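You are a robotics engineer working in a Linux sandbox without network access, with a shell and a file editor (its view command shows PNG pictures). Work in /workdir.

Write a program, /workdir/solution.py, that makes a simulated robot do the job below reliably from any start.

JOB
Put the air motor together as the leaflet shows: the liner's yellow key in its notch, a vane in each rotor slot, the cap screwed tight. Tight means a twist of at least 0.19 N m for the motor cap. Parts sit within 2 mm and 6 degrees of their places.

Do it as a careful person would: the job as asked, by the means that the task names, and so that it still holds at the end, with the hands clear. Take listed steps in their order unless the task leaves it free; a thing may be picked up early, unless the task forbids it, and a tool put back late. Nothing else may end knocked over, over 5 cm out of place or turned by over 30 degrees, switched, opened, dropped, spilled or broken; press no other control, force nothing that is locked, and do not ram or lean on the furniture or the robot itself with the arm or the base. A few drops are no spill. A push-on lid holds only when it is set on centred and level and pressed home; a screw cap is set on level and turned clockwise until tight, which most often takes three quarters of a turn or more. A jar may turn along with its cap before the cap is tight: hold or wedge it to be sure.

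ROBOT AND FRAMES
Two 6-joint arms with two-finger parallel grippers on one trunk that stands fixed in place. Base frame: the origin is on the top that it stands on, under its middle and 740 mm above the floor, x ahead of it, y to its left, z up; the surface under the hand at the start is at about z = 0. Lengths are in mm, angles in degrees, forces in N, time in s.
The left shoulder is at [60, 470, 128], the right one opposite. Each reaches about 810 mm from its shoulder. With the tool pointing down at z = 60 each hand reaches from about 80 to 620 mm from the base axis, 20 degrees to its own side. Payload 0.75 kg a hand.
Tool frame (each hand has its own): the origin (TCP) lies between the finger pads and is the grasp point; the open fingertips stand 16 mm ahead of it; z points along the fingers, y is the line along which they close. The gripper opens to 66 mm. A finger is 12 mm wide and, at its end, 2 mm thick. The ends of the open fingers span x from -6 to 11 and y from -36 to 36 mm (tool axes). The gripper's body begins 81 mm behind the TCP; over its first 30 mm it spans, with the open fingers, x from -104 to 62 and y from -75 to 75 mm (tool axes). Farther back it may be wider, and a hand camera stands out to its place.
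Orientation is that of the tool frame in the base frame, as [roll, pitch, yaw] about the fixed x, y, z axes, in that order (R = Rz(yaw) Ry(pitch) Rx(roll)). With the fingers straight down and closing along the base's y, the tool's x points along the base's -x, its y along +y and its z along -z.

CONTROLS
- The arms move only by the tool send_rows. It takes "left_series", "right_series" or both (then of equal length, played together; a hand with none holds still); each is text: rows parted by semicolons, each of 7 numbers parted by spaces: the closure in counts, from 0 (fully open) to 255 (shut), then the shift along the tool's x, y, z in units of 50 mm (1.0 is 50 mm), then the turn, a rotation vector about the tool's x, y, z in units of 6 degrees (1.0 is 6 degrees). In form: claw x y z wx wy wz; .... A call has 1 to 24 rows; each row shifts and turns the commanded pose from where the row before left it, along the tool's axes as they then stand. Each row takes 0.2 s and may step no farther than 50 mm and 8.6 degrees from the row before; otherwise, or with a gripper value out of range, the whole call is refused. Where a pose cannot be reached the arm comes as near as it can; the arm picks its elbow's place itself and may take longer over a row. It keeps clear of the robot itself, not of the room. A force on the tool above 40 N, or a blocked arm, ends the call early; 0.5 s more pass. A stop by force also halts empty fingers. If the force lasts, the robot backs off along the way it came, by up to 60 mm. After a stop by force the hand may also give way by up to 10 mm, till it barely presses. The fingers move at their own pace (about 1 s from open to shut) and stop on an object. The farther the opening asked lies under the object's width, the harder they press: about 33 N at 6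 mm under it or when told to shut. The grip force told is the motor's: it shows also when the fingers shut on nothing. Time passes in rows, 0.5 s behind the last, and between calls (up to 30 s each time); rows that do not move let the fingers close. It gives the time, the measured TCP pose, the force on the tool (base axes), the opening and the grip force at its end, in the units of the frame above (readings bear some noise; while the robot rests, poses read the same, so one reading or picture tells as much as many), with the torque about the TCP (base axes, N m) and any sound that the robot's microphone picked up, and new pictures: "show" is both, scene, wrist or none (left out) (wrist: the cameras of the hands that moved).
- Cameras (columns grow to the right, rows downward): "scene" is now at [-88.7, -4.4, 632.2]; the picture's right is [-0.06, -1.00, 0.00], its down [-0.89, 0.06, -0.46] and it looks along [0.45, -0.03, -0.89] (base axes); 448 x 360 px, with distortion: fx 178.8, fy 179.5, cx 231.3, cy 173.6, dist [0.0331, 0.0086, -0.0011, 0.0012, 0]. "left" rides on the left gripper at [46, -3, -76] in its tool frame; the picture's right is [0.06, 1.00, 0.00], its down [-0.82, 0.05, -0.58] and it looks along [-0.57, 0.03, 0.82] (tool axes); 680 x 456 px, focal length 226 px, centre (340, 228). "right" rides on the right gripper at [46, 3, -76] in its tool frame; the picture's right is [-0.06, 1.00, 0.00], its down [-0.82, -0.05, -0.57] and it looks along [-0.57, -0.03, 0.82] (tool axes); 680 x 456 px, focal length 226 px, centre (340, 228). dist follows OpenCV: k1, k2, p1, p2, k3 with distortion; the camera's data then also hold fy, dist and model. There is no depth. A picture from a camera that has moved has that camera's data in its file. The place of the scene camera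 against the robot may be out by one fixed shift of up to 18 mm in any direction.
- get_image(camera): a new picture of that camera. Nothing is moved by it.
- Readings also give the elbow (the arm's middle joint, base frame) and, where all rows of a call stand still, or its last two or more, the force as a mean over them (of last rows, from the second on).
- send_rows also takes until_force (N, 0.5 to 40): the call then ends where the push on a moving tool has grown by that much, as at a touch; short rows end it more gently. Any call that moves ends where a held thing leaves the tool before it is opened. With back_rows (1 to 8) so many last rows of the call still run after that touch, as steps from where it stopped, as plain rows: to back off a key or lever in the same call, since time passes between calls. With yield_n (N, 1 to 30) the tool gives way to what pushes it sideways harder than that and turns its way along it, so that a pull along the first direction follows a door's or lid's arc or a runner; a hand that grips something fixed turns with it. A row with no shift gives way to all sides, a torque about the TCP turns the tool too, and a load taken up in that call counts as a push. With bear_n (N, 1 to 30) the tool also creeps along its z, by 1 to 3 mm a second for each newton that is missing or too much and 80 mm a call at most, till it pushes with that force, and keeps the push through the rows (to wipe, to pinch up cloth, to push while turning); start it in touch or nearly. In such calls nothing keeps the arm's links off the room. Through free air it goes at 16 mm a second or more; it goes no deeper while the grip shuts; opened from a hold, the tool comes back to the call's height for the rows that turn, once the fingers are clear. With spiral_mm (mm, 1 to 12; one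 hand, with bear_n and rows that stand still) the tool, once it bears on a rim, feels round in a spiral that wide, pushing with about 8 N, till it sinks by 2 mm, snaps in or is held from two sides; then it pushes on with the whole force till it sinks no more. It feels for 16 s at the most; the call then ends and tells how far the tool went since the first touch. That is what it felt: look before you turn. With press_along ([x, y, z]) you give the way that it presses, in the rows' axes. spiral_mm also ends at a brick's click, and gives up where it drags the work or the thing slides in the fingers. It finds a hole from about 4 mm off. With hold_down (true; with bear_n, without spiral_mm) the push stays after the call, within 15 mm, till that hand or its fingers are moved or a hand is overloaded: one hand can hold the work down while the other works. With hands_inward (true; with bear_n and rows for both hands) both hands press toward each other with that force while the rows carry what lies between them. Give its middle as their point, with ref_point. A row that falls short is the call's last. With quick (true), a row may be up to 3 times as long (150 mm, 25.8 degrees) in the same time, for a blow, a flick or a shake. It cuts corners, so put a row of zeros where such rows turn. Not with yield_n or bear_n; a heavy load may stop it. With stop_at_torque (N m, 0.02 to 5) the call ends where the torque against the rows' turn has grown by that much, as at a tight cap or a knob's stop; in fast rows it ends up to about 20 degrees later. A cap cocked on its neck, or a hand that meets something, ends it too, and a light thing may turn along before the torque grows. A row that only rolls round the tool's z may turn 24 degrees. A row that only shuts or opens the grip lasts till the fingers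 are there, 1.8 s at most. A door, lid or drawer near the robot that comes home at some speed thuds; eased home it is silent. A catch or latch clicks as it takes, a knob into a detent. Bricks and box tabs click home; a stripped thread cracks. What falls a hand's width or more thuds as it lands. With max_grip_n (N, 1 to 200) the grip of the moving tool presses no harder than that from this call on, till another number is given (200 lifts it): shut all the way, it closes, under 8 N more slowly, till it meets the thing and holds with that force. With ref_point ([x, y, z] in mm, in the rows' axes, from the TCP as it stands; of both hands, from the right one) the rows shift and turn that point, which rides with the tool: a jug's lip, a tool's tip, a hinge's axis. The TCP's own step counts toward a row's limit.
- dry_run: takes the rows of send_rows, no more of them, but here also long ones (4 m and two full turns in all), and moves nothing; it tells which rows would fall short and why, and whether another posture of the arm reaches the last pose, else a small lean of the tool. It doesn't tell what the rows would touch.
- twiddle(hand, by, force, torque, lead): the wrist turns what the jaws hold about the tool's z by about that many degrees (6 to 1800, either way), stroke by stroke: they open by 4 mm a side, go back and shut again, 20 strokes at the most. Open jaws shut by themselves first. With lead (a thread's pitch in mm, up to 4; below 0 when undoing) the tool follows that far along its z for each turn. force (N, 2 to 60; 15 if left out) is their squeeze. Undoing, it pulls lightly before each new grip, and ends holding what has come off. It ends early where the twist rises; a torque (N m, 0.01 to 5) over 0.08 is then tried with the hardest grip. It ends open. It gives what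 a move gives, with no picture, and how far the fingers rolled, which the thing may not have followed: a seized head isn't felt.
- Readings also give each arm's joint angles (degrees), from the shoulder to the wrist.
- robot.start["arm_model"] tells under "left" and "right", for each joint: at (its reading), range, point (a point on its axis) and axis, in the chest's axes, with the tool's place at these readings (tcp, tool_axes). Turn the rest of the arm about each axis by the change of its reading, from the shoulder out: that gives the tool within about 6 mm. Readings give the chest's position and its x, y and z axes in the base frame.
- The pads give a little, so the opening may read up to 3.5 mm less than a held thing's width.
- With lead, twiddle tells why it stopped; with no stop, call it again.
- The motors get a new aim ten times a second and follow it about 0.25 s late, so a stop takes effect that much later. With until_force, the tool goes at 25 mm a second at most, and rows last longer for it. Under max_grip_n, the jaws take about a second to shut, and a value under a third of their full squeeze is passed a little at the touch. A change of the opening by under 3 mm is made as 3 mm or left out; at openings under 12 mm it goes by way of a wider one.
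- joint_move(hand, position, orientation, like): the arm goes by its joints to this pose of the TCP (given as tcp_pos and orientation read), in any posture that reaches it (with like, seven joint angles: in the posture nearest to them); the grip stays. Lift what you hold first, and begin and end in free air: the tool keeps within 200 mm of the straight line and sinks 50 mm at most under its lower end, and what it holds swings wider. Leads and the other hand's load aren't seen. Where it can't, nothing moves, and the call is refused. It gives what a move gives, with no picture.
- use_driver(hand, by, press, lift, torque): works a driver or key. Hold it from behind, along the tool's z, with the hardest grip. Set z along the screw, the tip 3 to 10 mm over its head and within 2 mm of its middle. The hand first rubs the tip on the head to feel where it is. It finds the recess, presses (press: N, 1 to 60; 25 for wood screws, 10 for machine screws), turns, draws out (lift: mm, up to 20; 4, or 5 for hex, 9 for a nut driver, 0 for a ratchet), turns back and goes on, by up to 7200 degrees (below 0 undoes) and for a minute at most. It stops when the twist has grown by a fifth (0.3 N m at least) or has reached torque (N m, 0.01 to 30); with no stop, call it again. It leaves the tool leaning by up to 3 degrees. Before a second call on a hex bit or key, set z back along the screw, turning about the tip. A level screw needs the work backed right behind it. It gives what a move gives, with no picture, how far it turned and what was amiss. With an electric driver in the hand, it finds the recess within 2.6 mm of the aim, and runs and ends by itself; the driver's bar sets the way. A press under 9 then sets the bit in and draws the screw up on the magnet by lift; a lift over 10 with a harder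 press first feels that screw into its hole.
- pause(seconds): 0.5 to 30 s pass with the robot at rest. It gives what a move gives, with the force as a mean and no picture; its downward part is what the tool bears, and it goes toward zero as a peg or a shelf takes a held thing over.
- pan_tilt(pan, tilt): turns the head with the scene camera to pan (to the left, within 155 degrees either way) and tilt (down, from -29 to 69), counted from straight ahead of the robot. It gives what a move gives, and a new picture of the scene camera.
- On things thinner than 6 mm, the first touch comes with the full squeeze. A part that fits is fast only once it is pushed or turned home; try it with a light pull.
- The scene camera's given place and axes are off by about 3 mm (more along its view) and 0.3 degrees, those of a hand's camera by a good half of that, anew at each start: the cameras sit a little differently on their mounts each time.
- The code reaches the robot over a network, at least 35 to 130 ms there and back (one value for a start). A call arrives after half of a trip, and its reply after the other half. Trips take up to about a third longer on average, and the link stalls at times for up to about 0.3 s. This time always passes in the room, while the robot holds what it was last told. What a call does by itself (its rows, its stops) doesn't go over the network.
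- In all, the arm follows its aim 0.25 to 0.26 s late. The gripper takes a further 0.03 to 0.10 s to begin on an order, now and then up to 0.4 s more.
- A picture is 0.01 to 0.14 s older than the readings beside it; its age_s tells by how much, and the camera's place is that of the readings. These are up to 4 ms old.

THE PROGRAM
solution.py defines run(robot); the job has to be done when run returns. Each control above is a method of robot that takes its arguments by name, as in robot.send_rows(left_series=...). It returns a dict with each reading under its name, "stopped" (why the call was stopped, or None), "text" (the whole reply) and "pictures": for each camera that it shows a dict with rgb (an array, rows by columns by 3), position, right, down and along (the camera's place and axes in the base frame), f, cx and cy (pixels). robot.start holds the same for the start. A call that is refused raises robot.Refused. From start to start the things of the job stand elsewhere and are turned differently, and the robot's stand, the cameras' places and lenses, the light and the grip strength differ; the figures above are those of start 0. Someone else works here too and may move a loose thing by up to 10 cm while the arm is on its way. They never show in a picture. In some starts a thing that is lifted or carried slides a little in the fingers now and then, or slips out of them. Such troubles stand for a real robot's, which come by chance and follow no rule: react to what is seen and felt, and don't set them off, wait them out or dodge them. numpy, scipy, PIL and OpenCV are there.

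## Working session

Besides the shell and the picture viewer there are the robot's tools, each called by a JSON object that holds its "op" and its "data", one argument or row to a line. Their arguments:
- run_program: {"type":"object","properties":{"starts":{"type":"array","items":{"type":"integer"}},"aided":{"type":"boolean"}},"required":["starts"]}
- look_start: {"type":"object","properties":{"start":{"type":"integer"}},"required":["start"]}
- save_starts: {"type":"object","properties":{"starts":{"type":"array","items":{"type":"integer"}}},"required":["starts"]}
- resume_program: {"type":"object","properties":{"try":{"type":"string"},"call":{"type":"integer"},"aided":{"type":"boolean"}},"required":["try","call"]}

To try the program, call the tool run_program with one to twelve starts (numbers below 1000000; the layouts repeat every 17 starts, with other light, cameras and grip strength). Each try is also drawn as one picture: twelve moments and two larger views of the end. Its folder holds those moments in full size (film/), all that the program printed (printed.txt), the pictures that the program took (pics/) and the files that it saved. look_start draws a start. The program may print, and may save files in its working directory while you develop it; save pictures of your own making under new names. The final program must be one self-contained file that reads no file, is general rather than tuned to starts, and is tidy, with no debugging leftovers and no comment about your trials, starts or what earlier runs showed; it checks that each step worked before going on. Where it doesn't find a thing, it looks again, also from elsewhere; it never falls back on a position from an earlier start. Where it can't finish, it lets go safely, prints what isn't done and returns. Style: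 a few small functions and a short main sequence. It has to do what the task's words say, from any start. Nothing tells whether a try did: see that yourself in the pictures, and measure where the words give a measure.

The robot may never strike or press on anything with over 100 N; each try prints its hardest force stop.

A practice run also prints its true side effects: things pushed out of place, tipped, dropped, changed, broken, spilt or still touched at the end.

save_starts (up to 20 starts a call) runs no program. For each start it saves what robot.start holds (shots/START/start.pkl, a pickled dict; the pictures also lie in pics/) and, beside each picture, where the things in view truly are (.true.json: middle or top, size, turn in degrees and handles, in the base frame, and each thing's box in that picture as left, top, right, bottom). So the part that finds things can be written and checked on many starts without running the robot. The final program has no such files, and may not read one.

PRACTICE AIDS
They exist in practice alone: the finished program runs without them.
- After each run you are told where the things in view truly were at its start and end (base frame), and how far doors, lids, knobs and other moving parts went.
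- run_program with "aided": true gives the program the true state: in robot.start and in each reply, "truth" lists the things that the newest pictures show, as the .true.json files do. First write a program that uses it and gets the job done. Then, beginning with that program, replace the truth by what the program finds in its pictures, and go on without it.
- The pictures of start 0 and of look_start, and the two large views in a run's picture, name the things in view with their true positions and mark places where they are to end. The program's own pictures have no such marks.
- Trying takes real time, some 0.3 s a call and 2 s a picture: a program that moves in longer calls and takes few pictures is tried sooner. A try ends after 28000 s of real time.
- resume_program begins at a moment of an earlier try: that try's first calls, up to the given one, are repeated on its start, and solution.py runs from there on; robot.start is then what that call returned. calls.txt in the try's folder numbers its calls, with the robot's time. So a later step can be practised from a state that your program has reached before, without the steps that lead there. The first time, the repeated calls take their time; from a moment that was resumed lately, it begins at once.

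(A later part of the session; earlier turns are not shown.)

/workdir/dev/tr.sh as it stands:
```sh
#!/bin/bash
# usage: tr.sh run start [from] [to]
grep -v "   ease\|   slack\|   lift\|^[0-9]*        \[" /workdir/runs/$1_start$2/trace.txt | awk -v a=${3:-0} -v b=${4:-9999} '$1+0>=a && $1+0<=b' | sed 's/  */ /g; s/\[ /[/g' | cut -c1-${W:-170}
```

```bash
cd /workdir; cat src/50_plan.py; cat src/45_survey.py
```

```text
# ------------------------------------------------------------------ planning

PAD = shift(3.5, 0, 15)  # where the fingertips touch, in the tool's frame
RUN_UP, NEAR = (1.2, 4.3, 4.6), (0.35, 1.2, 2.2)  # degrees that base, shoulder and elbow still have to go
AWKWARD = 10  # an effort above which a part is first moved to a better spot
HANDY = ((np.abs(norm(np.abs(CELLS) - [60, 470, 0], axis=-1) - 370) < 110)  # cells at an easy distance from a shoulder
         & (np.abs(CELLS[..., 1]) < 400) & (CELLS[..., 0] > 130))
Plan = namedtuple("Plan", "effort arm pose grip width")


def midpoint(thing):
    return carry(thing.pose, centre(thing.shape)[None])[0]


def middle(thing):
    """The spot on the table under a part's midpoint."""
    return midpoint(thing) * [1, 1, 0]


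def hand_points(width):
    """Points on the fingers and points on the gripper's body."""
    back = np.array([0, 7, 15, 25, 40, 60])
    fingers = [np.column_stack([x, side * y, 16 - back]) for side in (1, -1)
               for x in (-1.5 - 0.36 * back, 3.5 + 0 * back, 8.5 + 0.2 * back)
               for y in (width / 2 + 0.1 * back, width / 2 + 2 + 0.445 * back)]
    face = np.stack(np.meshgrid(np.linspace(-104, 62, 8), np.linspace(-75, 75, 7), -81), -1).reshape(-1, 3)
    return np.vstack(fingers), np.vstack([face, face[::3] - [0, 0, 35]])


def collides(bench, points, margin, without):
    hit = points[..., 2] < bench.heights[cells(points)] + margin - 3
    for thing in bench.things():
        if thing not in without:
            hit |= inside(thing.shape, carry(inv(thing.pose), points), margin)
    return hit.any(-1)


def crowding(bench, arm, q, width, without):
    """A cost for each posture: zero with room to spare, infinite where the arm would hit something."""
    elbow, wrist, tool = arm.links(q + arm.bias[:6])
    fingers, body = (carry(tool, points) for points in hand_points(width))
    limb = np.concatenate([np.linspace(a[:, :3, 3], b[:, :3, 3], 5, axis=1) for a, b in
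                           ((elbow, wrist), (wrist, tool @ shift(z=-130)))], 1)
    cost = np.zeros(len(q))
    for room, price in ((0, np.inf), (3, 3), (8, 1)):
        hit = collides(bench, body, 8 + 2 * room, without) | collides(bench, limb, 45 + 2 * room, without)
        cost[hit | collides(bench, fingers + [0, 0, room], 1.5 + room, without)] += price
    return cost


def effort(bench, arm, poses, width, without):
    """What it costs to bring the tool down to each of these poses."""
    flat = poses.reshape(-1, 4, 4)
    q, raised = arm.solve(flat), arm.solve(shift(z=60) @ flat)
    able = within_limits(q, 4 * DEG) & within_limits(raised) & (flat[:, 2, 2] < -0.5) & (np.abs(flat[:, 2, 1]) < 0.15)
    cost = np.full(len(flat), np.inf)
    lean, stretch = np.arccos(-flat[able, 2, 2].clip(-1, 1)), np.maximum(62 * DEG - (q + raised)[able, 2] / 2, 0)
    cost[able] = (lean / (25 * DEG)) ** 2 + (stretch / (15 * DEG)) ** 2 + (q[able, 5] / (200 * DEG)) ** 2
    cost[able] += crowding(bench, arm, q[able], width, without)
    return cost.reshape(poses.shape[:-2])


def detour(arm, poses):
    """A small cost for poses that lie far from where the arm is, or near to where it ran into trouble."""
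    apart = norm(arm.solve(poses)[:, None] - [arm.aim, *arm.snags], axis=-1)
    return 0.5 * np.fmin(apart[:, 0], 1) + (apart[:, 1:] < 25 * DEG).sum(1)


def opening(width):
    return min(width + 20, OPEN)


def uphill(pose):
    """The angle round a tipped part's axis at which its side faces up."""
    return np.arctan2(pose[2, 1], pose[2, 0]) if aslant(pose) else 0


def side_grips(shape, pose):
    """Poses of the tool on a part's sides, what speaks against each, and the width that they hold."""
    upper_end = turned_over(shape) if tilt(pose) > 150 * DEG else np.eye(4)
    yaws = np.array([0, np.pi]) if shape is VANE else uphill(pose) + np.arange(0, 360, 15) * DEG
    yaws, leans = (values.ravel() for values in np.meshgrid(yaws, np.arange(-135, 136, 5) * DEG))
    deeper = 8 * np.abs(np.sin(leans)) * (shape is not VANE)
    hold = shape.hold + deeper * np.cos(leans) + 5 * np.abs(np.sin(leans)) * (shape is PLATE)
    hidden = np.minimum((wrapped(yaws) / (55 * DEG)) ** 4, 12) * (shape is LINER)  # its key should face the camera
    hidden += 2 * (leans < -7 * DEG) * (shape is VANE)
    return upper_end @ shift(z=hold) @ downward(yaws, leans) @ shift(z=deeper) @ inv(PAD), hidden, shape.width


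def end_grips(shape, pose):
    """The same for the ends of a lying part: on the rotor's shaft, or on the upper wall of the others."""
    lying = shift(*centre(shape)) @ turn(2, uphill(pose)) @ turn(1, 90 * DEG)
    yaws, leans = (values.ravel() * DEG for values in np.meshgrid([-90, 90], np.arange(-40, 41, 5)))
    deeper = 5 if shape is ROTOR else 10 - shape.width / 2
    return lying @ downward(yaws, leans) @ shift(z=deeper) @ inv(PAD), 15, 2 * centre(shape)[2]


def plan(bench, thing, start, goals):
    """The best hand and grip for taking a thing from a start to one of the poses that goals(start) gives."""
    best = Plan(np.inf, None, start, None, None)
    flipped = [start @ turned_over(thing.shape)] if thing.shape.name in EITHER_WAY_UP else []
    for grips, arm, pose in product((side_grips, end_grips), bench.arms, [start, *flipped]):
        options, cost, width = grips(thing.shape, pose)
        cost = cost + effort(bench, arm, pose @ options, opening(width), [thing]) + detour(arm, pose @ options)
        for k in np.argsort(cost):
            if cost[k] < best.effort:
                total = cost[k] + goal_effort(bench, arm, thing, goals(pose) @ options[k], width).min()
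                if total < best.effort:
                    best = Plan(total, arm, pose, options[k], width)
    return best


def goal_effort(bench, arm, thing, poses, width):
    return effort(bench, arm, poses, width + 10, [thing, *bench.fitted])


def best_goal(bench, thing, goals):
    """The one of these poses to which the held part is brought most easily."""
    tools = goals @ inv(thing.held)
    costs = goal_effort(bench, thing.arm, thing, tools, thing.width) + detour(thing.arm, tools)
    if np.isinf(costs.min()):
        raise Trouble(f"the {thing.shape.name} can't be put down as it is held")
    return goals[costs.argmin()]


def roomy_spots(bench, thing):
    """Poses on the table at which a part can be set down, turned every way."""
    room, poses = depth(~footprints(bench.things(thing), 0) & (bench.heights == 0)) * HANDY, []
    for _ in range(4):
        spot = CELLS[np.unravel_index(room.argmax(), room.shape)]
        room[norm(CELLS - spot, axis=-1) < 120] = 0
        poses.extend(shift(*spot) @ spins(30))
    return np.array(poses)


def stopovers(bench, thing, goals):
    """Moves across the table after which the part is more easily taken to its goals."""
    moves = roomy_spots(bench, thing) @ shift(*-middle(thing))
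    efforts = np.array([plan(bench, thing, move @ thing.pose, goals).effort for move in moves])
    trace(' stopovers', efforts.reshape(4, -1).min(1), np.array(moves)[::12] @ [*middle(thing), 1])
    return moves[efforts <= efforts.min() + 0.7]


def travel(bench, arm, goal):
    """Up, across and down to a pose, with the other arm out of the way."""
    park(bench.arms[arm is bench.arms[0]])
    if norm(gap(goal, arm.tool(arm.aim)) * [1, 1, 0, 100, 100, 100]) > 30:
        rise(arm)
        way = np.linspace(arm.aim, arm.solve(hover(arm, goal)), 12)
        if np.isinf(crowding(bench, arm, way, arm.width(), []).sum()):
            arm.swing(arm.solve(shift(280, 250 * arm.sign, 270) @ downward(-40 * DEG * arm.sign)))
        arm.swing(way[-1])
    arm.swing(arm.solve(goal))


def run_down(arm, gate, point):
    """By way of the run-up to a pose, with all big joints turning one way."""
    arm.swing(arm.solve(arm.backed(gate, RUN_UP)))
    arm.slide((arm.backed(gate, NEAR) - arm.tool(arm.aim))[:3, 3], 14)
    return arm.ease(gate, point)


# ------------------------------------------------------------------ survey

CELL = 4.0
CELLS = np.stack(np.meshgrid(np.arange(-200, 760, CELL), np.arange(-720, 720, CELL), 0, indexing="ij"), -1)[:, :, 0]
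IN_REACH = (norm(np.abs(CELLS) - [60, 400, 0], axis=-1) < 640) & (np.abs(CELLS[..., 1]) < 630) & (CELLS[..., 0] > -100)
LOOKOUTS = (400, 0), (270, 0), (140, 0), (140, -25)  # the hand's x and lean
POCKETS = shift(0, np.array([-89, -53.5, -18, 18, 53.5, 89]), 4)  # where vanes may stand in their block


class Thing:
    """Something on the table. It has no pose while it is missing, and an arm while it is held."""

    def __init__(self, shape, pose=None):
        self.shape, self.pose = shape, pose
        self.arm = self.held = self.width = self.taken_from = None
        self.misses = []  # where it was looked for in vain
        self.turned = 0.0  # how far it has been screwed on

    def __iter__(self):
        return iter((self.shape, self.pose))


class Bench:
    """The arms, and all that is known about the table."""

    def __init__(self, robot):
        self.robot, self.arms = robot, [Arm(robot, "left"), Arm(robot, "right")]
        self.mast, self.wall, self.housing = Thing(MAST, np.eye(4)), Thing(WALL), Thing(HOUSING)
        self.rotor, self.liner, self.plate, self.cap, self.block = map(Thing, (ROTOR, LINER, PLATE, CAP, BLOCK))
        self.vanes, self.fitted = [Thing(VANE) for _ in range(4)], []
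        self.parts = [self.rotor, self.liner, *self.vanes, self.plate, self.cap]
        self.heights = np.zeros(CELLS.shape[:2])  # how high unknown things may stand in each cell
        self.scene_offset = None

    def things(self, *without):
        return [thing for thing in (self.mast, self.wall, self.housing, self.block, *self.parts)
                if thing.pose is not None and thing.arm is None and thing not in without]

    def nearest_arm(self, point):
        return min(self.arms, key=lambda arm: norm(arm.shoulder[:2] - point[:2]))

    def loose(self, things):
        return [thing for thing in things if thing not in self.fitted and thing.arm is None]


def cells(points):
    """Rows and columns of the cells under these points."""
    cell = np.clip(np.rint((points - CELLS[0, 0])[..., :2] / CELL), 0, np.subtract(CELLS.shape[:2], 1)).astype(int)
    return cell[..., 0], cell[..., 1]


def bare_table(view):
    """The largest smooth, grey patch in a picture."""
    slope = np.hypot(cv2.Sobel(view.image, -1, 1, 0), cv2.Sobel(view.image, -1, 0, 1)) / 8
    rough = norm(slope, axis=-1) / (cv2.GaussianBlur(view.image[..., GREY], (0, 0), 2) + 0.3)
    grey = (view.image[..., GREY] > 0.45) & (np.abs(view.image[..., TINT:]).max(-1) < 0.2) & (view.free > 0)
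    smooth = np.uint8(grey & (rough < 0.008 + 3 * np.percentile(rough[grey], 30)))
    smooth = cv2.morphologyEx(smooth, cv2.MORPH_OPEN, np.ones((3, 3)))
    _, labels, stats, _ = cv2.connectedComponentsWithStats(smooth, connectivity=4)
    return labels == 1 + stats[1:, cv2.CC_STAT_AREA].argmax()


def covered_cells(views):
    """Where no picture shows the bare table: at its level, and a little above it."""
    levels = CELLS + np.array([[0, 0, 2], [0, 0, 24]])[:, None, None]
    return ~np.any([bare_table(view)[view.pixels(view.project(levels))] for view in views], 0)


def depth(cells):
    """How far each of these cells lies from the nearest that is not one of them."""
    return distance_transform_edt(cells) * CELL


def footprints(things, margin):
    return np.any([binary_fill_holes(inside(shape, carry(inv(pose), CELLS + [0, 0, z]), margin))
                   for shape, pose in things for z in (5, 25)], 0)


def islands(covered, known, shifts):
    """The small covered patches beside the known things. For each its middle, those of the shifts
    that stay on it, and how much it is like a part: solid, with bare table around it."""
    rest = covered & ~footprints(known, 12)
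    solid, around = (cv2.GaussianBlur(np.float32(rest), (0, 0), reach / CELL) for reach in (9, 40))
    likeness = 0.15 - 0.6 * around - np.maximum(0.62 - solid, 0)
    deep, found = depth(covered) * rest * (depth(depth(rest) < 55) > 68) * (around < 0.6) * IN_REACH, []
    while deep.max() > 11:
        cell = np.unravel_index(deep.argmax(), deep.shape)
        found.append((CELLS[cell], shifts[rest[cells(CELLS[cell] + shifts)]], likeness[cell]))
        deep[norm(CELLS - CELLS[cell], axis=-1) < 15 + deep.max()] = 0
    return found


def nearest_views(views, spot):
    clear = [view for view in views if view.free[view.pixels(view.project(spot + grid(25, 25, (20,))))].all()]
    return sorted(clear or views, key=lambda view: norm(view.eye - spot))[:2]


def pick_out(bench, thing, covered, known, views):
    """Where a thing is: as it was last seen, or else at the patch that looks most like it."""
    shape, others = thing.shape, bench.things(thing)
    if thing.pose is not None:
        score, pose = best_match(shape, [thing.pose], grid(8, 2), nearest_views(views, thing.pose[:3, 3]), 1.2, others)
        trace('still', shape.name, round(score, 2))
        if score > 0.6:
            return pose
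    best, found = 0 if shape is ROTOR else 0.15, None
    for spot, shifts, likeness in islands(covered, known, grid(45 if shape is BLOCK else 21, 3)):
        score, pose = best_match(shape, shift(*spot) @ shape.rests, shifts, nearest_views(views, spot), 1.2, others)
        trace('     ' if shape is ROTOR else '  other', spot, round(score + likeness, 2), round(likeness, 2))
        score += likeness - 0.12 * sum(norm((miss - spot)[:2]) < 35 for miss in thing.misses)
        if score > best:
            best, found = score, pose
    trace('pick_out', shape.name, round(best, 2), *([] if found is None else [found[:3, 3], round(heading(found) / DEG), round(tilt(found) / DEG)]))
    return found


def count_vanes(bench, views):
    """Notes in which pockets of the block the loose vanes stand."""
    matches = []
    if bench.block.pose is not None:
        near = nearest_views(views, bench.block.pose[:3, 3])
        bench.block.pose = fit(BLOCK, bench.block.pose, near, doubt(5, 1, 0.3, 4), bench.things(bench.block)).pose
        matches = [best_match(VANE, [pose], grid(3, 1), nearest_views(views, pose[:3, 3]), 0.8, [bench.block])
                   for pose in bench.block.pose @ POCKETS]
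        trace('vanes', np.array([m[0] for m in matches]))
    poses = [pose for score, pose in sorted(matches, key=lambda match: -match[0]) if score > 0.15]
    for vane in bench.loose(bench.vanes):
        vane.pose = poses.pop(0) if poses else None


def read_table(bench, scene, views):
    """Finds the loose things in these pictures, and takes whatever else is there for an obstacle."""
    low, high = covered_cells([scene, *views])
    known = [bench.mast, bench.wall, bench.housing]
    for thing in bench.loose([bench.cap, bench.plate, bench.block, bench.liner, bench.rotor]):
        thing.pose = pick_out(bench, thing, low | high, known, views)
        if thing.pose is not None:
            known.append(thing)
    count_vanes(bench, views)
    unknown = depth(depth(low & ~footprints(bench.things(), 20)) < 14) < 14
    bench.heights = np.minimum(45 + 1.5 * depth(unknown), 280) * unknown


def survey(bench):
    """Looks over the whole table with both hands."""
    views = []
    for arm in bench.arms:
        park(arm)
    for arm in bench.arms:
        for x, back in LOOKOUTS:
            arm.swing(arm.solve(shift(x, 230 * arm.sign, 290) @ downward(0, back * DEG)))
            views.append(arm.look())
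        park(arm)
    read_table(bench, scene_view(bench.robot, bench.scene_offset), views)


def all_in_place(bench):
    """Whether the scene camera still shows the loose things where they were."""
    view = scene_view(bench.robot, bench.scene_offset)
    scores = [0 if thing.pose is None else
              best_match(thing.shape, [thing.pose], grid(12, 2), [view], 0.8, bench.things(thing))[0]
              for thing in bench.loose([bench.cap, bench.plate, bench.block, bench.liner])]
    trace('in place', np.array(scores))
    return min(scores) > 0.55
```

```bash
cd /workdir; cat src/60_work.py
```

```text
# ------------------------------------------------------------------ close looks

def move_along(things, pose):
    """Notes a new pose for the first thing. The others ride with it."""
    move = pose @ inv(things[0].pose)
    for thing in things:
        if thing.pose is not None:
            thing.pose = move @ thing.pose


def sight_block(bench, view, reach):
    block, others = bench.block, bench.things(bench.block)
    guess = best_match(BLOCK, block.pose @ turn(2, np.array([-3, 0, 3]) * DEG), grid(reach, 1.5), [view], 1.5, others)[1]
    seen = fit(BLOCK, guess, [view], doubt(3, 1.5, 0.1, 3), others)
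    trace('  block', round(seen.share, 2), gap(seen.pose, block.pose) * U)
    if seen.share > 0.6:
        move_along(bench.loose([block, *bench.vanes]), seen.pose)


def sight_motor(bench, view, *held):
    """Finds out where this hand sees the housing, and how the rotor stands in it."""
    housing, rotor = bench.housing, bench.rotor
    seen = fit(HOUSING, housing.pose, [view], doubt(0.7, 0.7, 0.02, 0.2), [*bench.things(housing), *held])
    trace('  housing', round(seen.share, 2), gap(seen.pose, housing.pose) * U)
    if seen.share > 0.5:
        move_along([housing, *bench.fitted], seen.pose)
    if rotor in bench.fitted and bench.plate not in (*bench.fitted, *held):
        others, steps = [*bench.things(rotor), *held], 11 if len(bench.fitted) == 1 else 5
        guesses = rotor.pose @ turn(2, np.arange(-steps, steps + 1) * 4 * DEG)
        guess = best_match(ROTOR, guesses, grid(1, 1), [view], 1.2, others)[1]
        seen = fit(ROTOR, guess, [view], doubt(0.7, 0.3, 0.1, 5), others)
        trace('  rotor', round(seen.share, 2), gap(seen.pose, rotor.pose) * U)
        if seen.share > 0.45:
            move_along([rotor, *(vane for vane in bench.vanes if vane in bench.fitted)], seen.pose)


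def lose(thing, why):
    """Counts a part as missing, so that it is looked for anew."""
    thing.misses.append(middle(thing))
    thing.pose = None
    raise Trouble(why)


def accept(thing, seen, least):
    if seen.share < least:
        lose(thing, f"the {thing.shape.name} is not where it was")
    thing.pose = seen.pose


def look_around(bench, point):
    """Close pictures of a point from three sides."""
    arm, views = bench.nearest_arm(point), []
    arm.grip(OPEN)
    for yaw in (0, -110, 110, 55, -55):
        q = viewpoints(arm, [*point[:2], max(point[2], 20)], yaw, 20, 95)
        q = q[crowding(bench, arm, q, OPEN, []) < 2]
        if len(q) and len(views) < 3:
            travel(bench, arm, arm.tool(q[0]))
            views.append(arm.look())
            trace('  around', yaw, shown(arm, 'around', []))
    return views


def likeliest(shape, guesses, shifts, views, others):
    """The best fit near any of these guesses, either way up, and wherever a liner's key points."""
    guesses = [pose for _, pose in matches(shape, guesses, shifts, views, 2.0, others)[:6]]
    if shape.name not in EITHER_WAY_UP:
        guesses.append(guesses[0] @ turned_over(shape))
    if shape is LINER:
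        guesses += [best_match(KEY, guess @ spins(3), grid(2, 1), views, 1.2, others)[1] for guess in guesses[::6]]
    fits = [fit(shape, guess, views, doubt(3, 1, 2 if aslant(guess, 3) else 0.3, 10), others, FAR_FIT)
            for guess in guesses]
    trace('   fits', np.array([f.share for f in fits]), [int(f.proof) for f in fits])
    return max(fits, key=lambda seen: seen.proof)


def inspect(bench, thing):
    """Finds out how a loose part stands, lies or leans on something."""
    shape, others = thing.shape, bench.things(thing)
    try:
        views = look_around(bench, midpoint(thing))
    except Trouble as trouble:
        lose(thing, trouble)
    if not views:
        return
    seen = likeliest(shape, [thing.pose, *shift(*middle(thing)) @ shape.rests], grid(24, 2), views, others)
    if seen.share < 0.6:
        pivot = shift(*midpoint(Thing(shape, seen.pose)))
        leaning = likeliest(shape, pivot @ LEANS @ inv(pivot) @ seen.pose, grid(10, 2, (0, 4, 8, 12)), views, others)
        seen = leaning if leaning.share > seen.share + 0.1 else seen
    trace('  inspect', shape.name, np.array([seen.share]), seen.proof, gap(seen.pose, thing.pose) * U, 'tilt', round(tilt(seen.pose) / DEG), shown(bench.nearest_arm(middle(thing)), 'inspect', [(shape, seen.pose)], look=True))
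    accept(thing, seen, 0.35)


def sight(bench, arm, thing, reach):
    """Finds out where this hand sees a loose part, within that reach of where it is expected."""
    view, shape, others = arm.look(), thing.shape, bench.things(thing)
    if shape is VANE:
        sight_block(bench, view, 2 * reach)
    guess = best_match(shape, [thing.pose], grid(reach, 0.75), [view], 1.2, others)[1]
    spread = doubt(1, 0.4, 0.5, 0.5) if shape is VANE else doubt(3, 1, 1.5 if aslant(guess) else 0.3, 5)
    seen = fit(shape, guess, [view], spread, others)
    trace('  sight', shape.name, round(seen.share, 2), gap(seen.pose, thing.pose) * U, shown(arm, 'sight', [(shape, seen.pose)]))
    accept(thing, seen, 0.38)


def sight_held(bench, thing):
    """Finds out how the part sits in the fingers, in which it may have slid or swivelled."""
    arm, shape, others = thing.arm, thing.shape, bench.things()
    view, tool = arm.look(), arm.tool()
    if not holds(arm, thing.width):
        raise Trouble(f"the {shape.name} has slipped out")
    steps = [1, 0.5, 1, 0, 0, 0] if shape is VANE else [1.5, 0.5, 1.5, 0.6 * DEG, 3 * DEG, 2 * DEG]
    spread = np.diag(steps) @ np.kron(np.eye(2), tool[:3, :3].T)
    seen = fit(shape, tool @ thing.held, [view], spread, others)
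    if shape is not VANE:  # a vane shows edge-on, which tells no more than where its end is
        slips = tool @ PAD @ turn(1, np.arange(-24, 25, 4) * DEG) @ inv(PAD) @ thing.held
        guess = best_match(shape, slips, grid(8, 1)[:, [0, 2, 1]] @ tool[:3, :3].T, [view], 1.5, others)[1]
        slipped = fit(shape, guess, [view], spread, others)
        seen = slipped if slipped.share > seen.share + 0.08 else seen
    trace('  held', shape.name, round(seen.share, 2), gap(inv(tool) @ seen.pose, thing.held) * U, 'w', arm.width(), shown(arm, 'held', [(shape, seen.pose)]))
    if shape is not VANE and seen.share < 0.3:
        raise Trouble(f"the {shape.name} can't be made out in the fingers")
    thing.held, thing.pose = inv(tool) @ seen.pose, seen.pose
    return view


def seated(bench, arm, thing):
    """Whether a part that was let go shows in its seat. If not, notes where it shows instead."""
    view, heights = arm.look(), np.arange(-2, 16, 0.5)
    sight_motor(bench, view)
    score, pose = best_match(thing.shape, [thing.pose], grid(0.7, 0.7, heights), [view], 1.0, bench.things(thing))
    trace(' done', thing.shape.name, round(score, 2), 'height', round(pose[2, 3] - thing.pose[2, 3], 1), shown(arm, 'done', [(thing.shape, thing.pose)]))
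    if score > 0.2 and (thing.shape is VANE or pose[2, 3] <= thing.pose[2, 3] + 5):
        return True
    thing.pose = pose
    return False


# ------------------------------------------------------------------ taking a part

def holds(arm, width):
    return arm.claw == 255 and max(width - 4.5, 0.9) < arm.width() < width + 2


def find(bench, thing):
    if thing.pose is None or not all_in_place(bench):
        survey(bench)
    if thing.pose is None:
        raise Trouble(f"the {thing.shape.name} was not found")
    if thing.shape is not VANE:
        inspect(bench, thing)


def just_above(thing, grip):
    """The tool's pose for a grip, raised until the fingers are clear of the part."""
    shape = thing.shape
    return shift(z=shape.width / 2 + 15 if aslant(thing.pose) else shape.top - shape.hold + 6) @ thing.pose @ grip


def approach(bench, thing, goals):
    """Brings an open hand above a part, looking and planning until both agree. Gives the hand and its grip."""
    for looks in range(6):
        if looks < 4:
            cost, arm, thing.pose, grip, thing.width = plan(bench, thing, thing.pose, goals)
        if np.isinf(cost):
            lose(thing, f"no hand can get at the {thing.shape.name}")
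        stand = arm.backed(just_above(thing, grip), RUN_UP)
        trace(' plan', thing.shape.name, round(cost, 2), arm.side, 'lean', round(np.arcsin(stand[2, 0]) / -DEG), 'q', arm.solve(thing.pose @ grip) / DEG)
        if looks and norm(gap(stand, arm.tool(arm.aim)) * [1, 1, 0.3, 40, 40, 40]) < 12:
            return arm, grip
        arm.grip(opening(thing.width))
        travel(bench, arm, stand)
        sight(bench, arm, thing, 6)
    raise Trouble(f"the {thing.shape.name} won't show clearly")


def close_in(bench, arm, thing, grip):
    """Whether the open fingers got down round the part, after a last look from just above it."""
    for _ in range(3):
        run_down(arm, just_above(thing, grip), PAD[:, 3])
        sight(bench, arm, thing, 3)
        trace('  above', gap(just_above(thing, grip), arm.tool()) * U)
        if norm(gap(thing.pose @ grip, arm.tool())[:2]) < 3:
            return arm.ease(thing.pose @ grip, PAD[:, 3])[2] > -2.5
        rise(arm)
    return False


def take(bench, thing, goals):
    arm, grip = approach(bench, thing, goals)
    if not close_in(bench, arm, thing, grip):
        raise Trouble(f"the fingers did not get round the {thing.shape.name}")
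    arm.grip(0)
    trace('  grip', arm.width(), arm.reading[arm.side + '_grip_force'], gap(arm.tool(), thing.pose @ grip) * U)
    if not holds(arm, thing.width):
        raise Trouble(f"the fingers missed the {thing.shape.name}")
    held = inv(arm.tool()) @ thing.pose
    off_middle = carry(held, centre(thing.shape)[None])[0, 1]
    thing.arm, thing.held = arm, shift(y=-off_middle) @ held
    if midpoint(thing)[2] < FLOOR:
        thing.taken_from = thing.pose
    arm.lift(28)
    view = sight_held(bench, thing)
    if thing.shape is VANE:
        sight_block(bench, view, 9)


# ------------------------------------------------------------------ putting a part

ENTRY = {"rotor": 9.8, "liner": 33.5, "vane": 33.4, "end plate": 9.2, "cap": 34}  # how far above its seat a part enters
RELEASE = {"rotor": 0, "liner": 0, "vane": 14, "end plate": 0, "cap": -1}  # and how far above it the fingers open


def seats(bench, thing):
    """The poses in which a part may end."""
    housing = bench.housing.pose
    if thing.shape is ROTOR:  # slots aslant to the arm that brings the vanes, so that it can lean along each
        slants = turn(2, bearing(bench.arms[0], housing[:, 3]) + np.array([38, 45, 52]) * DEG)[:, None] @ QUARTERS
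        return shift(*housing[:3, 3] + [0, 0, FLOOR - 9.8]) @ slants.reshape(-1, 4, 4)
    if thing.shape is LINER:
        return housing @ shift(z=FLOOR) @ spins(360)
    if thing.shape is VANE:
        return bench.rotor.pose @ QUARTERS[bench.vanes.index(thing)] @ shift(11.9, 0, 9.8) @ spins(180)
    if thing.shape is PLATE:
        return shift(*(bench.rotor.pose - housing)[:2, 3]) @ housing @ shift(z=LINER_TOP) @ spins(15)
    return housing @ shift(z=CAP_ON) @ spins(15)


def line_up(bench, thing):
    """Brings the held part to just above where it enters, and gives its seat."""
    arm, above = thing.arm, shift(z=ENTRY[thing.shape.name] + 2)
    for _ in range(3):
        rise(arm)
        travel(bench, arm, arm.backed(above @ best_goal(bench, thing, seats(bench, thing)) @ inv(thing.held), RUN_UP))
        sight_motor(bench, sight_held(bench, thing), thing)
        seat = best_goal(bench, thing, seats(bench, thing))
        run_down(arm, above @ seat @ inv(thing.held), thing.held[:, 3])
        sight_held(bench, thing)
        miss = gap(above @ seat, thing.pose)
        trace('  gate', miss * U, 'q', arm.joints() / DEG)
        if norm(miss[:2]) < 1.3 and norm(miss[3:]) < 2.5 * DEG:
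            break
    return seat


def lower(bench, thing, pose, tolerance=3):
    """Eases the held part down to a pose, with a wiggle if it catches, and stops pressing there."""
    arm, goal, point = thing.arm, pose @ inv(thing.held), thing.held[:, 3]
    lag, free = arm.aim - arm.joints(), arm.sag()
    if arm.ease(goal, point)[2] < -tolerance:
        trace('  WIGGLE', shown(arm, 'wiggle', [(thing.shape, pose)], look=True))
        arm.wiggle(8 * DEG)
        arm.ease(goal, point, free + 13 - arm.sag())
        sight_held(bench, thing)
        if gap(pose, thing.pose)[2] < -tolerance:
            raise Trouble(f"the {thing.shape.name} does not go in")
    arm.play([arm.joints() + lag])


def let_go(thing, pose):
    arm, thing.arm, thing.pose = thing.arm, None, pose
    arm.grip(min(thing.width + 12, OPEN))
    arm.lift(34)


def set_down(bench, thing, pose):
    """Puts the held part on the table, by touch."""
    arm, gate = thing.arm, shift(z=16) @ pose @ inv(thing.held)
    travel(bench, arm, arm.backed(gate, RUN_UP))
    run_down(arm, gate, thing.held[:, 3])
    lower(bench, thing, shift(z=-2) @ pose, np.inf)
    let_go(thing, pose)
    park(arm)


def fetch(bench, thing, goals):
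    """Takes a part for one of these goals, by way of a better spot if it lies awkwardly."""
    if thing.shape is not VANE and plan(bench, thing, thing.pose, lambda _: goals).effort > AWKWARD:
        moves = stopovers(bench, thing, lambda _: goals)
        take(bench, thing, lambda pose: moves @ pose)
        set_down(bench, thing, best_goal(bench, thing, moves @ thing.taken_from))
        inspect(bench, thing)
    take(bench, thing, lambda _: goals)


def tip(bench, thing, angle):
    """Sets a part down tipped by this angle: upright, on its side or upside down."""
    length = 2 * centre(thing.shape)[2]
    height = thing.shape.width if angle == 90 else length
    rests = tipped(angle, height / 2, length, roomy_spots(bench, thing), spins(15))
    fetch(bench, thing, rests)
    set_down(bench, thing, best_goal(bench, thing, rests))
    inspect(bench, thing)


def install(bench, thing):
    """Takes a part to its seat. One that has fallen over is first stood up, by quarter turns."""
    if thing.arm is None:
        find(bench, thing)
        for _ in range(4):
            if thing.shape.name not in EITHER_WAY_UP and tilt(thing.pose) > 45 * DEG:
                tip(bench, thing, 0 if aslant(thing.pose) else 90)
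        fetch(bench, thing, seats(bench, thing))
    arm, seat = thing.arm, line_up(bench, thing)
    lower(bench, thing, shift(z=RELEASE[thing.shape.name]) @ seat)
    let_go(thing, seat)
    bench.fitted.append(thing)
    if not seated(bench, arm, thing):
        bench.fitted.remove(thing)
        take(bench, thing, lambda _: seats(bench, thing))
        raise Trouble(f"the {thing.shape.name} did not sit right")
    park(arm)


# ------------------------------------------------------------------ screwing the cap

def stroke(bench, arm, grip):
    """From where to where the last joint can turn with the hand on the cap."""
    q = np.tile(arm.solve(grip), (29, 1))
    q[:, 5] = np.linspace(-140, 140, 29) * DEG
    free = np.isfinite(effort(bench, arm, arm.tool(q), OPEN, bench.fitted))
    span = max((list(run) for able, run in groupby(range(29), free.item) if able), key=len, default=[])
    return q[span, 5]


def turn_cap(arm, cap, start, end):
    """Turns the cap, stroke by stroke, until it bears well over the twist that is asked for."""
    for _ in range(int(6 * 360 * DEG / (end - start))):
        idle = abs(arm.roll(start))
        arm.grip(0)
        if not holds(arm, CAP.width):
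            raise Trouble("the fingers missed the cap")
        twists = [0]
        while arm.aim[5] < end:
            step = (20 if twists[-1] < 0.1 else 5) * DEG
            twists.append(arm.roll(arm.aim[5] + step) - idle)
            cap.turned += step
            if min(twists[-2:]) > 0.3 or min(twists[-12:]) > 0.22:
                trace('  tight', round(cap.turned / DEG), round(idle, 2), np.array(twists))
                return
        trace('  stroke', _, round(idle, 2), np.array(twists), arm.tool()[:3, 3])
        arm.grip(OPEN)
    raise Trouble("the cap turns without getting tight")


def screw_tight(bench, cap):
    tip = np.array([0, 0, 15, 1])
    arm = bench.nearest_arm(bench.housing.pose[:, 3])
    grips = seats(bench, cap)[0] @ shift(z=CAP.hold) @ downward(np.arange(0, 360, 15) * DEG) @ shift(z=-tip[2])
    span = stroke(bench, arm, grips[0])
    trace(' screw', arm.side, span[[0, -1]] / DEG, arm.solve(grips[0]) / DEG)
    if len(span) < 7:
        raise Trouble("there is no room to turn the cap")
    grip = grips[np.argmin(np.abs(arm.solve(grips)[:, 5] - span.mean()))]
    arm.grip(OPEN)
    travel(bench, arm, arm.backed(shift(z=21) @ grip, RUN_UP))
    run_down(arm, shift(z=21) @ grip, tip)
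    if arm.ease(grip, tip)[2] < -3:
        raise Trouble("the fingers did not get round the cap")
    turn_cap(arm, cap, span[0], span[-1])
    if cap.turned < 180 * DEG:
        arm.roll(span[0])
        cap.turned = 0.0
        raise Trouble("the cap has jammed on its thread")


# ------------------------------------------------------------------ the job

def withdraw(bench):
    """Both hands up and clear, with a part that is still held, or else with open fingers."""
    for arm in bench.arms:
        held = [thing for thing in bench.parts if thing.arm is arm]
        if not held and arm.claw == 255:
            arm.grip(min(arm.width() + 14, OPEN))
        if arm.tool()[2, 3] < 160:
            arm.lift(35)
        park(arm)
        for thing in held:
            if not holds(arm, thing.width):
                thing.arm = thing.pose = None


def put_back(bench, things):
    """Sets down whichever of these things is still held: where it came from, or where there is more room."""
    for thing in things:
        if thing.arm is not None:
            thing.pose = thing.taken_from
            moves = [] if thing.shape is VANE else roomy_spots(bench, thing) @ shift(*-middle(thing))
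            set_down(bench, thing, best_goal(bench, thing, np.array([np.eye(4), *moves]) @ thing.pose))


def insist(bench, step, *arguments, tries=12):
    """Whether a step worked out. After a trouble the hands draw back and try it again."""
    for arm in bench.arms:
        arm.snags = []
    for attempt in range(tries):
        try:
            if attempt:
                withdraw(bench)
            if attempt % 2 == 0:
                put_back(bench, [bench.rotor, bench.liner, bench.plate, bench.cap])
            step(bench, *arguments)
            return True
        except (Trouble, bench.robot.Refused) as trouble:
            print(f"Trouble: {trouble}.")
            trace('TROUBLE', trouble)
            for arm in bench.arms:
                arm.snags.append(arm.aim)
    return False


def run(robot):
    bench = Bench(robot)
    keep(bench)
    steps = [("find the housing", calibrate), *((f"fit the {part.shape.name}", install, part) for part in bench.parts),
             ("screw the cap tight", screw_tight, bench.cap), ("draw the hands back", withdraw)]
    while steps and insist(bench, *steps[0][1:]):
        steps.pop(0)
    if steps:
        insist(bench, withdraw, tries=2)
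        insist(bench, put_back, bench.parts, tries=2)
        print("Not done: " + ", ".join(step[0] for step in steps) + ".")
    else:
        print("The air motor is together and its cap is tight.")
```

```bash
cd /workdir; ls runs/044 runs/045; ls runs/045/*/ | head -30; cat runs/044/*243*/printed.txt | head -30; W=190 dev/tr.sh 045 243 | tail -70
```

```text
791 fits [0.3 0.28 0.19 0.26 0.23 0.09] [-6, -33, -68, -40, -41, -51]
792 inspect end plate [0.3] -6 [11.88 1.52 0.98 21.5 1.13 3.7 ] tilt 22 T[16, 62, 23] y-167 t90
792 TROUBLE the end plate is not where it was
819 still cap 0.9
819 other [568. -368. 0.] -0.09 -0.2
819 other [568. -484. 0.] -0.09 -0.21
819 other [208. 168. 0.] 0.27 -0.1
819 other [188. 248. 0.] 0.1 -0.17
819 other [172. 312. 0.] 0.3 -0.12
819 other [16. 64. 0.] 0.73 -0.08
819 other [524. -432. 0.] -0.1 -0.21
819 other [592. -440. 0.] -0.1 -0.21
819 other [220. 212. 0.] 0.13 -0.13
819 other [520. -472. 0.] -0.12 -0.15
819 other [600. -408. 0.] -0.07 -0.17
819 other [632. 228. 0.] 0.06 -0.15
819 pick_out end plate 0.25 [17.29 62.17 22.7 ] 105 90
819 still vane block 0.93
819 vanes [0.07 0.05 0.06 0.08 0.03 0.07]
823 around 0 
828 around -110 
833 around 110 
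833 fits [0.69 0.69 0.68 0.4 0.24 0.26] [108, 108, 102, -53, -143, -122]
834 inspect end plate [0.69] 108 [-0.86 -0.66 0.71 0.42 0.1 -1.83] tilt 90 T[16, 62, 23] y-167 t90
834 stopovers [7.07 7.11 7.1 7.3 ] [[236. -216. 0. 1.]
 [344. -368. 0. 1.]
 [132. -156. 0. 1.]
 [332. 348. 0. 1.]]
834 TROUBLE no hand can get at the end plate
862 still cap 0.89
862 other [564. -372. 0.] -0.1 -0.21
862 other [204. 192. 0.] 0.03 -0.15
862 other [188. 248. 0.] 0.01 -0.17
862 other [572. -488. 0.] -0.07 -0.2
862 other [212. 140. 0.] 0.33 -0.05
862 other [20. 68. 0.] 0.74 -0.1
862 other [172. 316. 0.] 0.29 -0.11
862 other [524. -436. 0.] -0.1 -0.21
862 other [592. -444. 0.] -0.1 -0.21
862 other [632. 224. 0.] 0.09 -0.11
862 other [632. 612. 0.] -0.19 -0.19
862 pick_out end plate 0.15
862 still vane block 0.91
862 vanes [0.05 0.04 0.1 0.11 0.04 0.04]
862 TROUBLE the end plate was not found
881 still cap 0.9
881 other [568. -372. 0.] -0.11 -0.21
881 other [188. 248. 0.] -0.0 -0.17
881 other [572. -488. 0.] -0.1 -0.2
881 other [212. 152. 0.] 0.58 -0.06
881 other [200. 200. 0.] 0.02 -0.16
881 other [172. 312. 0.] 0.31 -0.12
881 other [16. 64. 0.] 0.7 -0.13
881 other [520. -432. 0.] -0.11 -0.2
881 other [528. -472. 0.] -0.08 -0.19
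881 other [632. 224. 0.] 0.12 -0.1
881 other [592. -444. 0.] -0.11 -0.21
881 pick_out end plate 0.34 [206. 155. 0.] 0 0
881 still vane block 0.92
881 vanes [0.06 0.01 0.07 0.11 0.03 0.07]
885 around 0 
889 around -110 
893 around 110 
893 fits [0.51 0.51 0.09 0.09 0.11 0.1 ] [4, 4, -172, -181, -171, -180]
893 fits [0.16 0.13 0.16 0.14 0.14 0.13] [-171, -189, -180, -185, -186, -190]
894 inspect end plate [0.51] 4 [2.4 3. 0.01 -0.01 -0. 0. ] tilt 0 T[16, 62, 23] y-167 t90
894 plan end plate 4.6 left lean 5 q [-60.92 8.08 122.48 -8.07 46.25 27.18]
899 sight end plate 0.18 [-6. -4.26 -0.14 0. 0. 0. ] T[16, 62, 23] y-167 t90
899 TROUBLE the end plate is not where it was
908 end 1124 robot 1016ls: cannot access 'runs/044': No such file or directory
ls: cannot access 'runs/045': No such file or directory
ls: cannot access 'runs/045/*/': No such file or directory
cat: 'runs/044/*243*/printed.txt': No such file or directory
```

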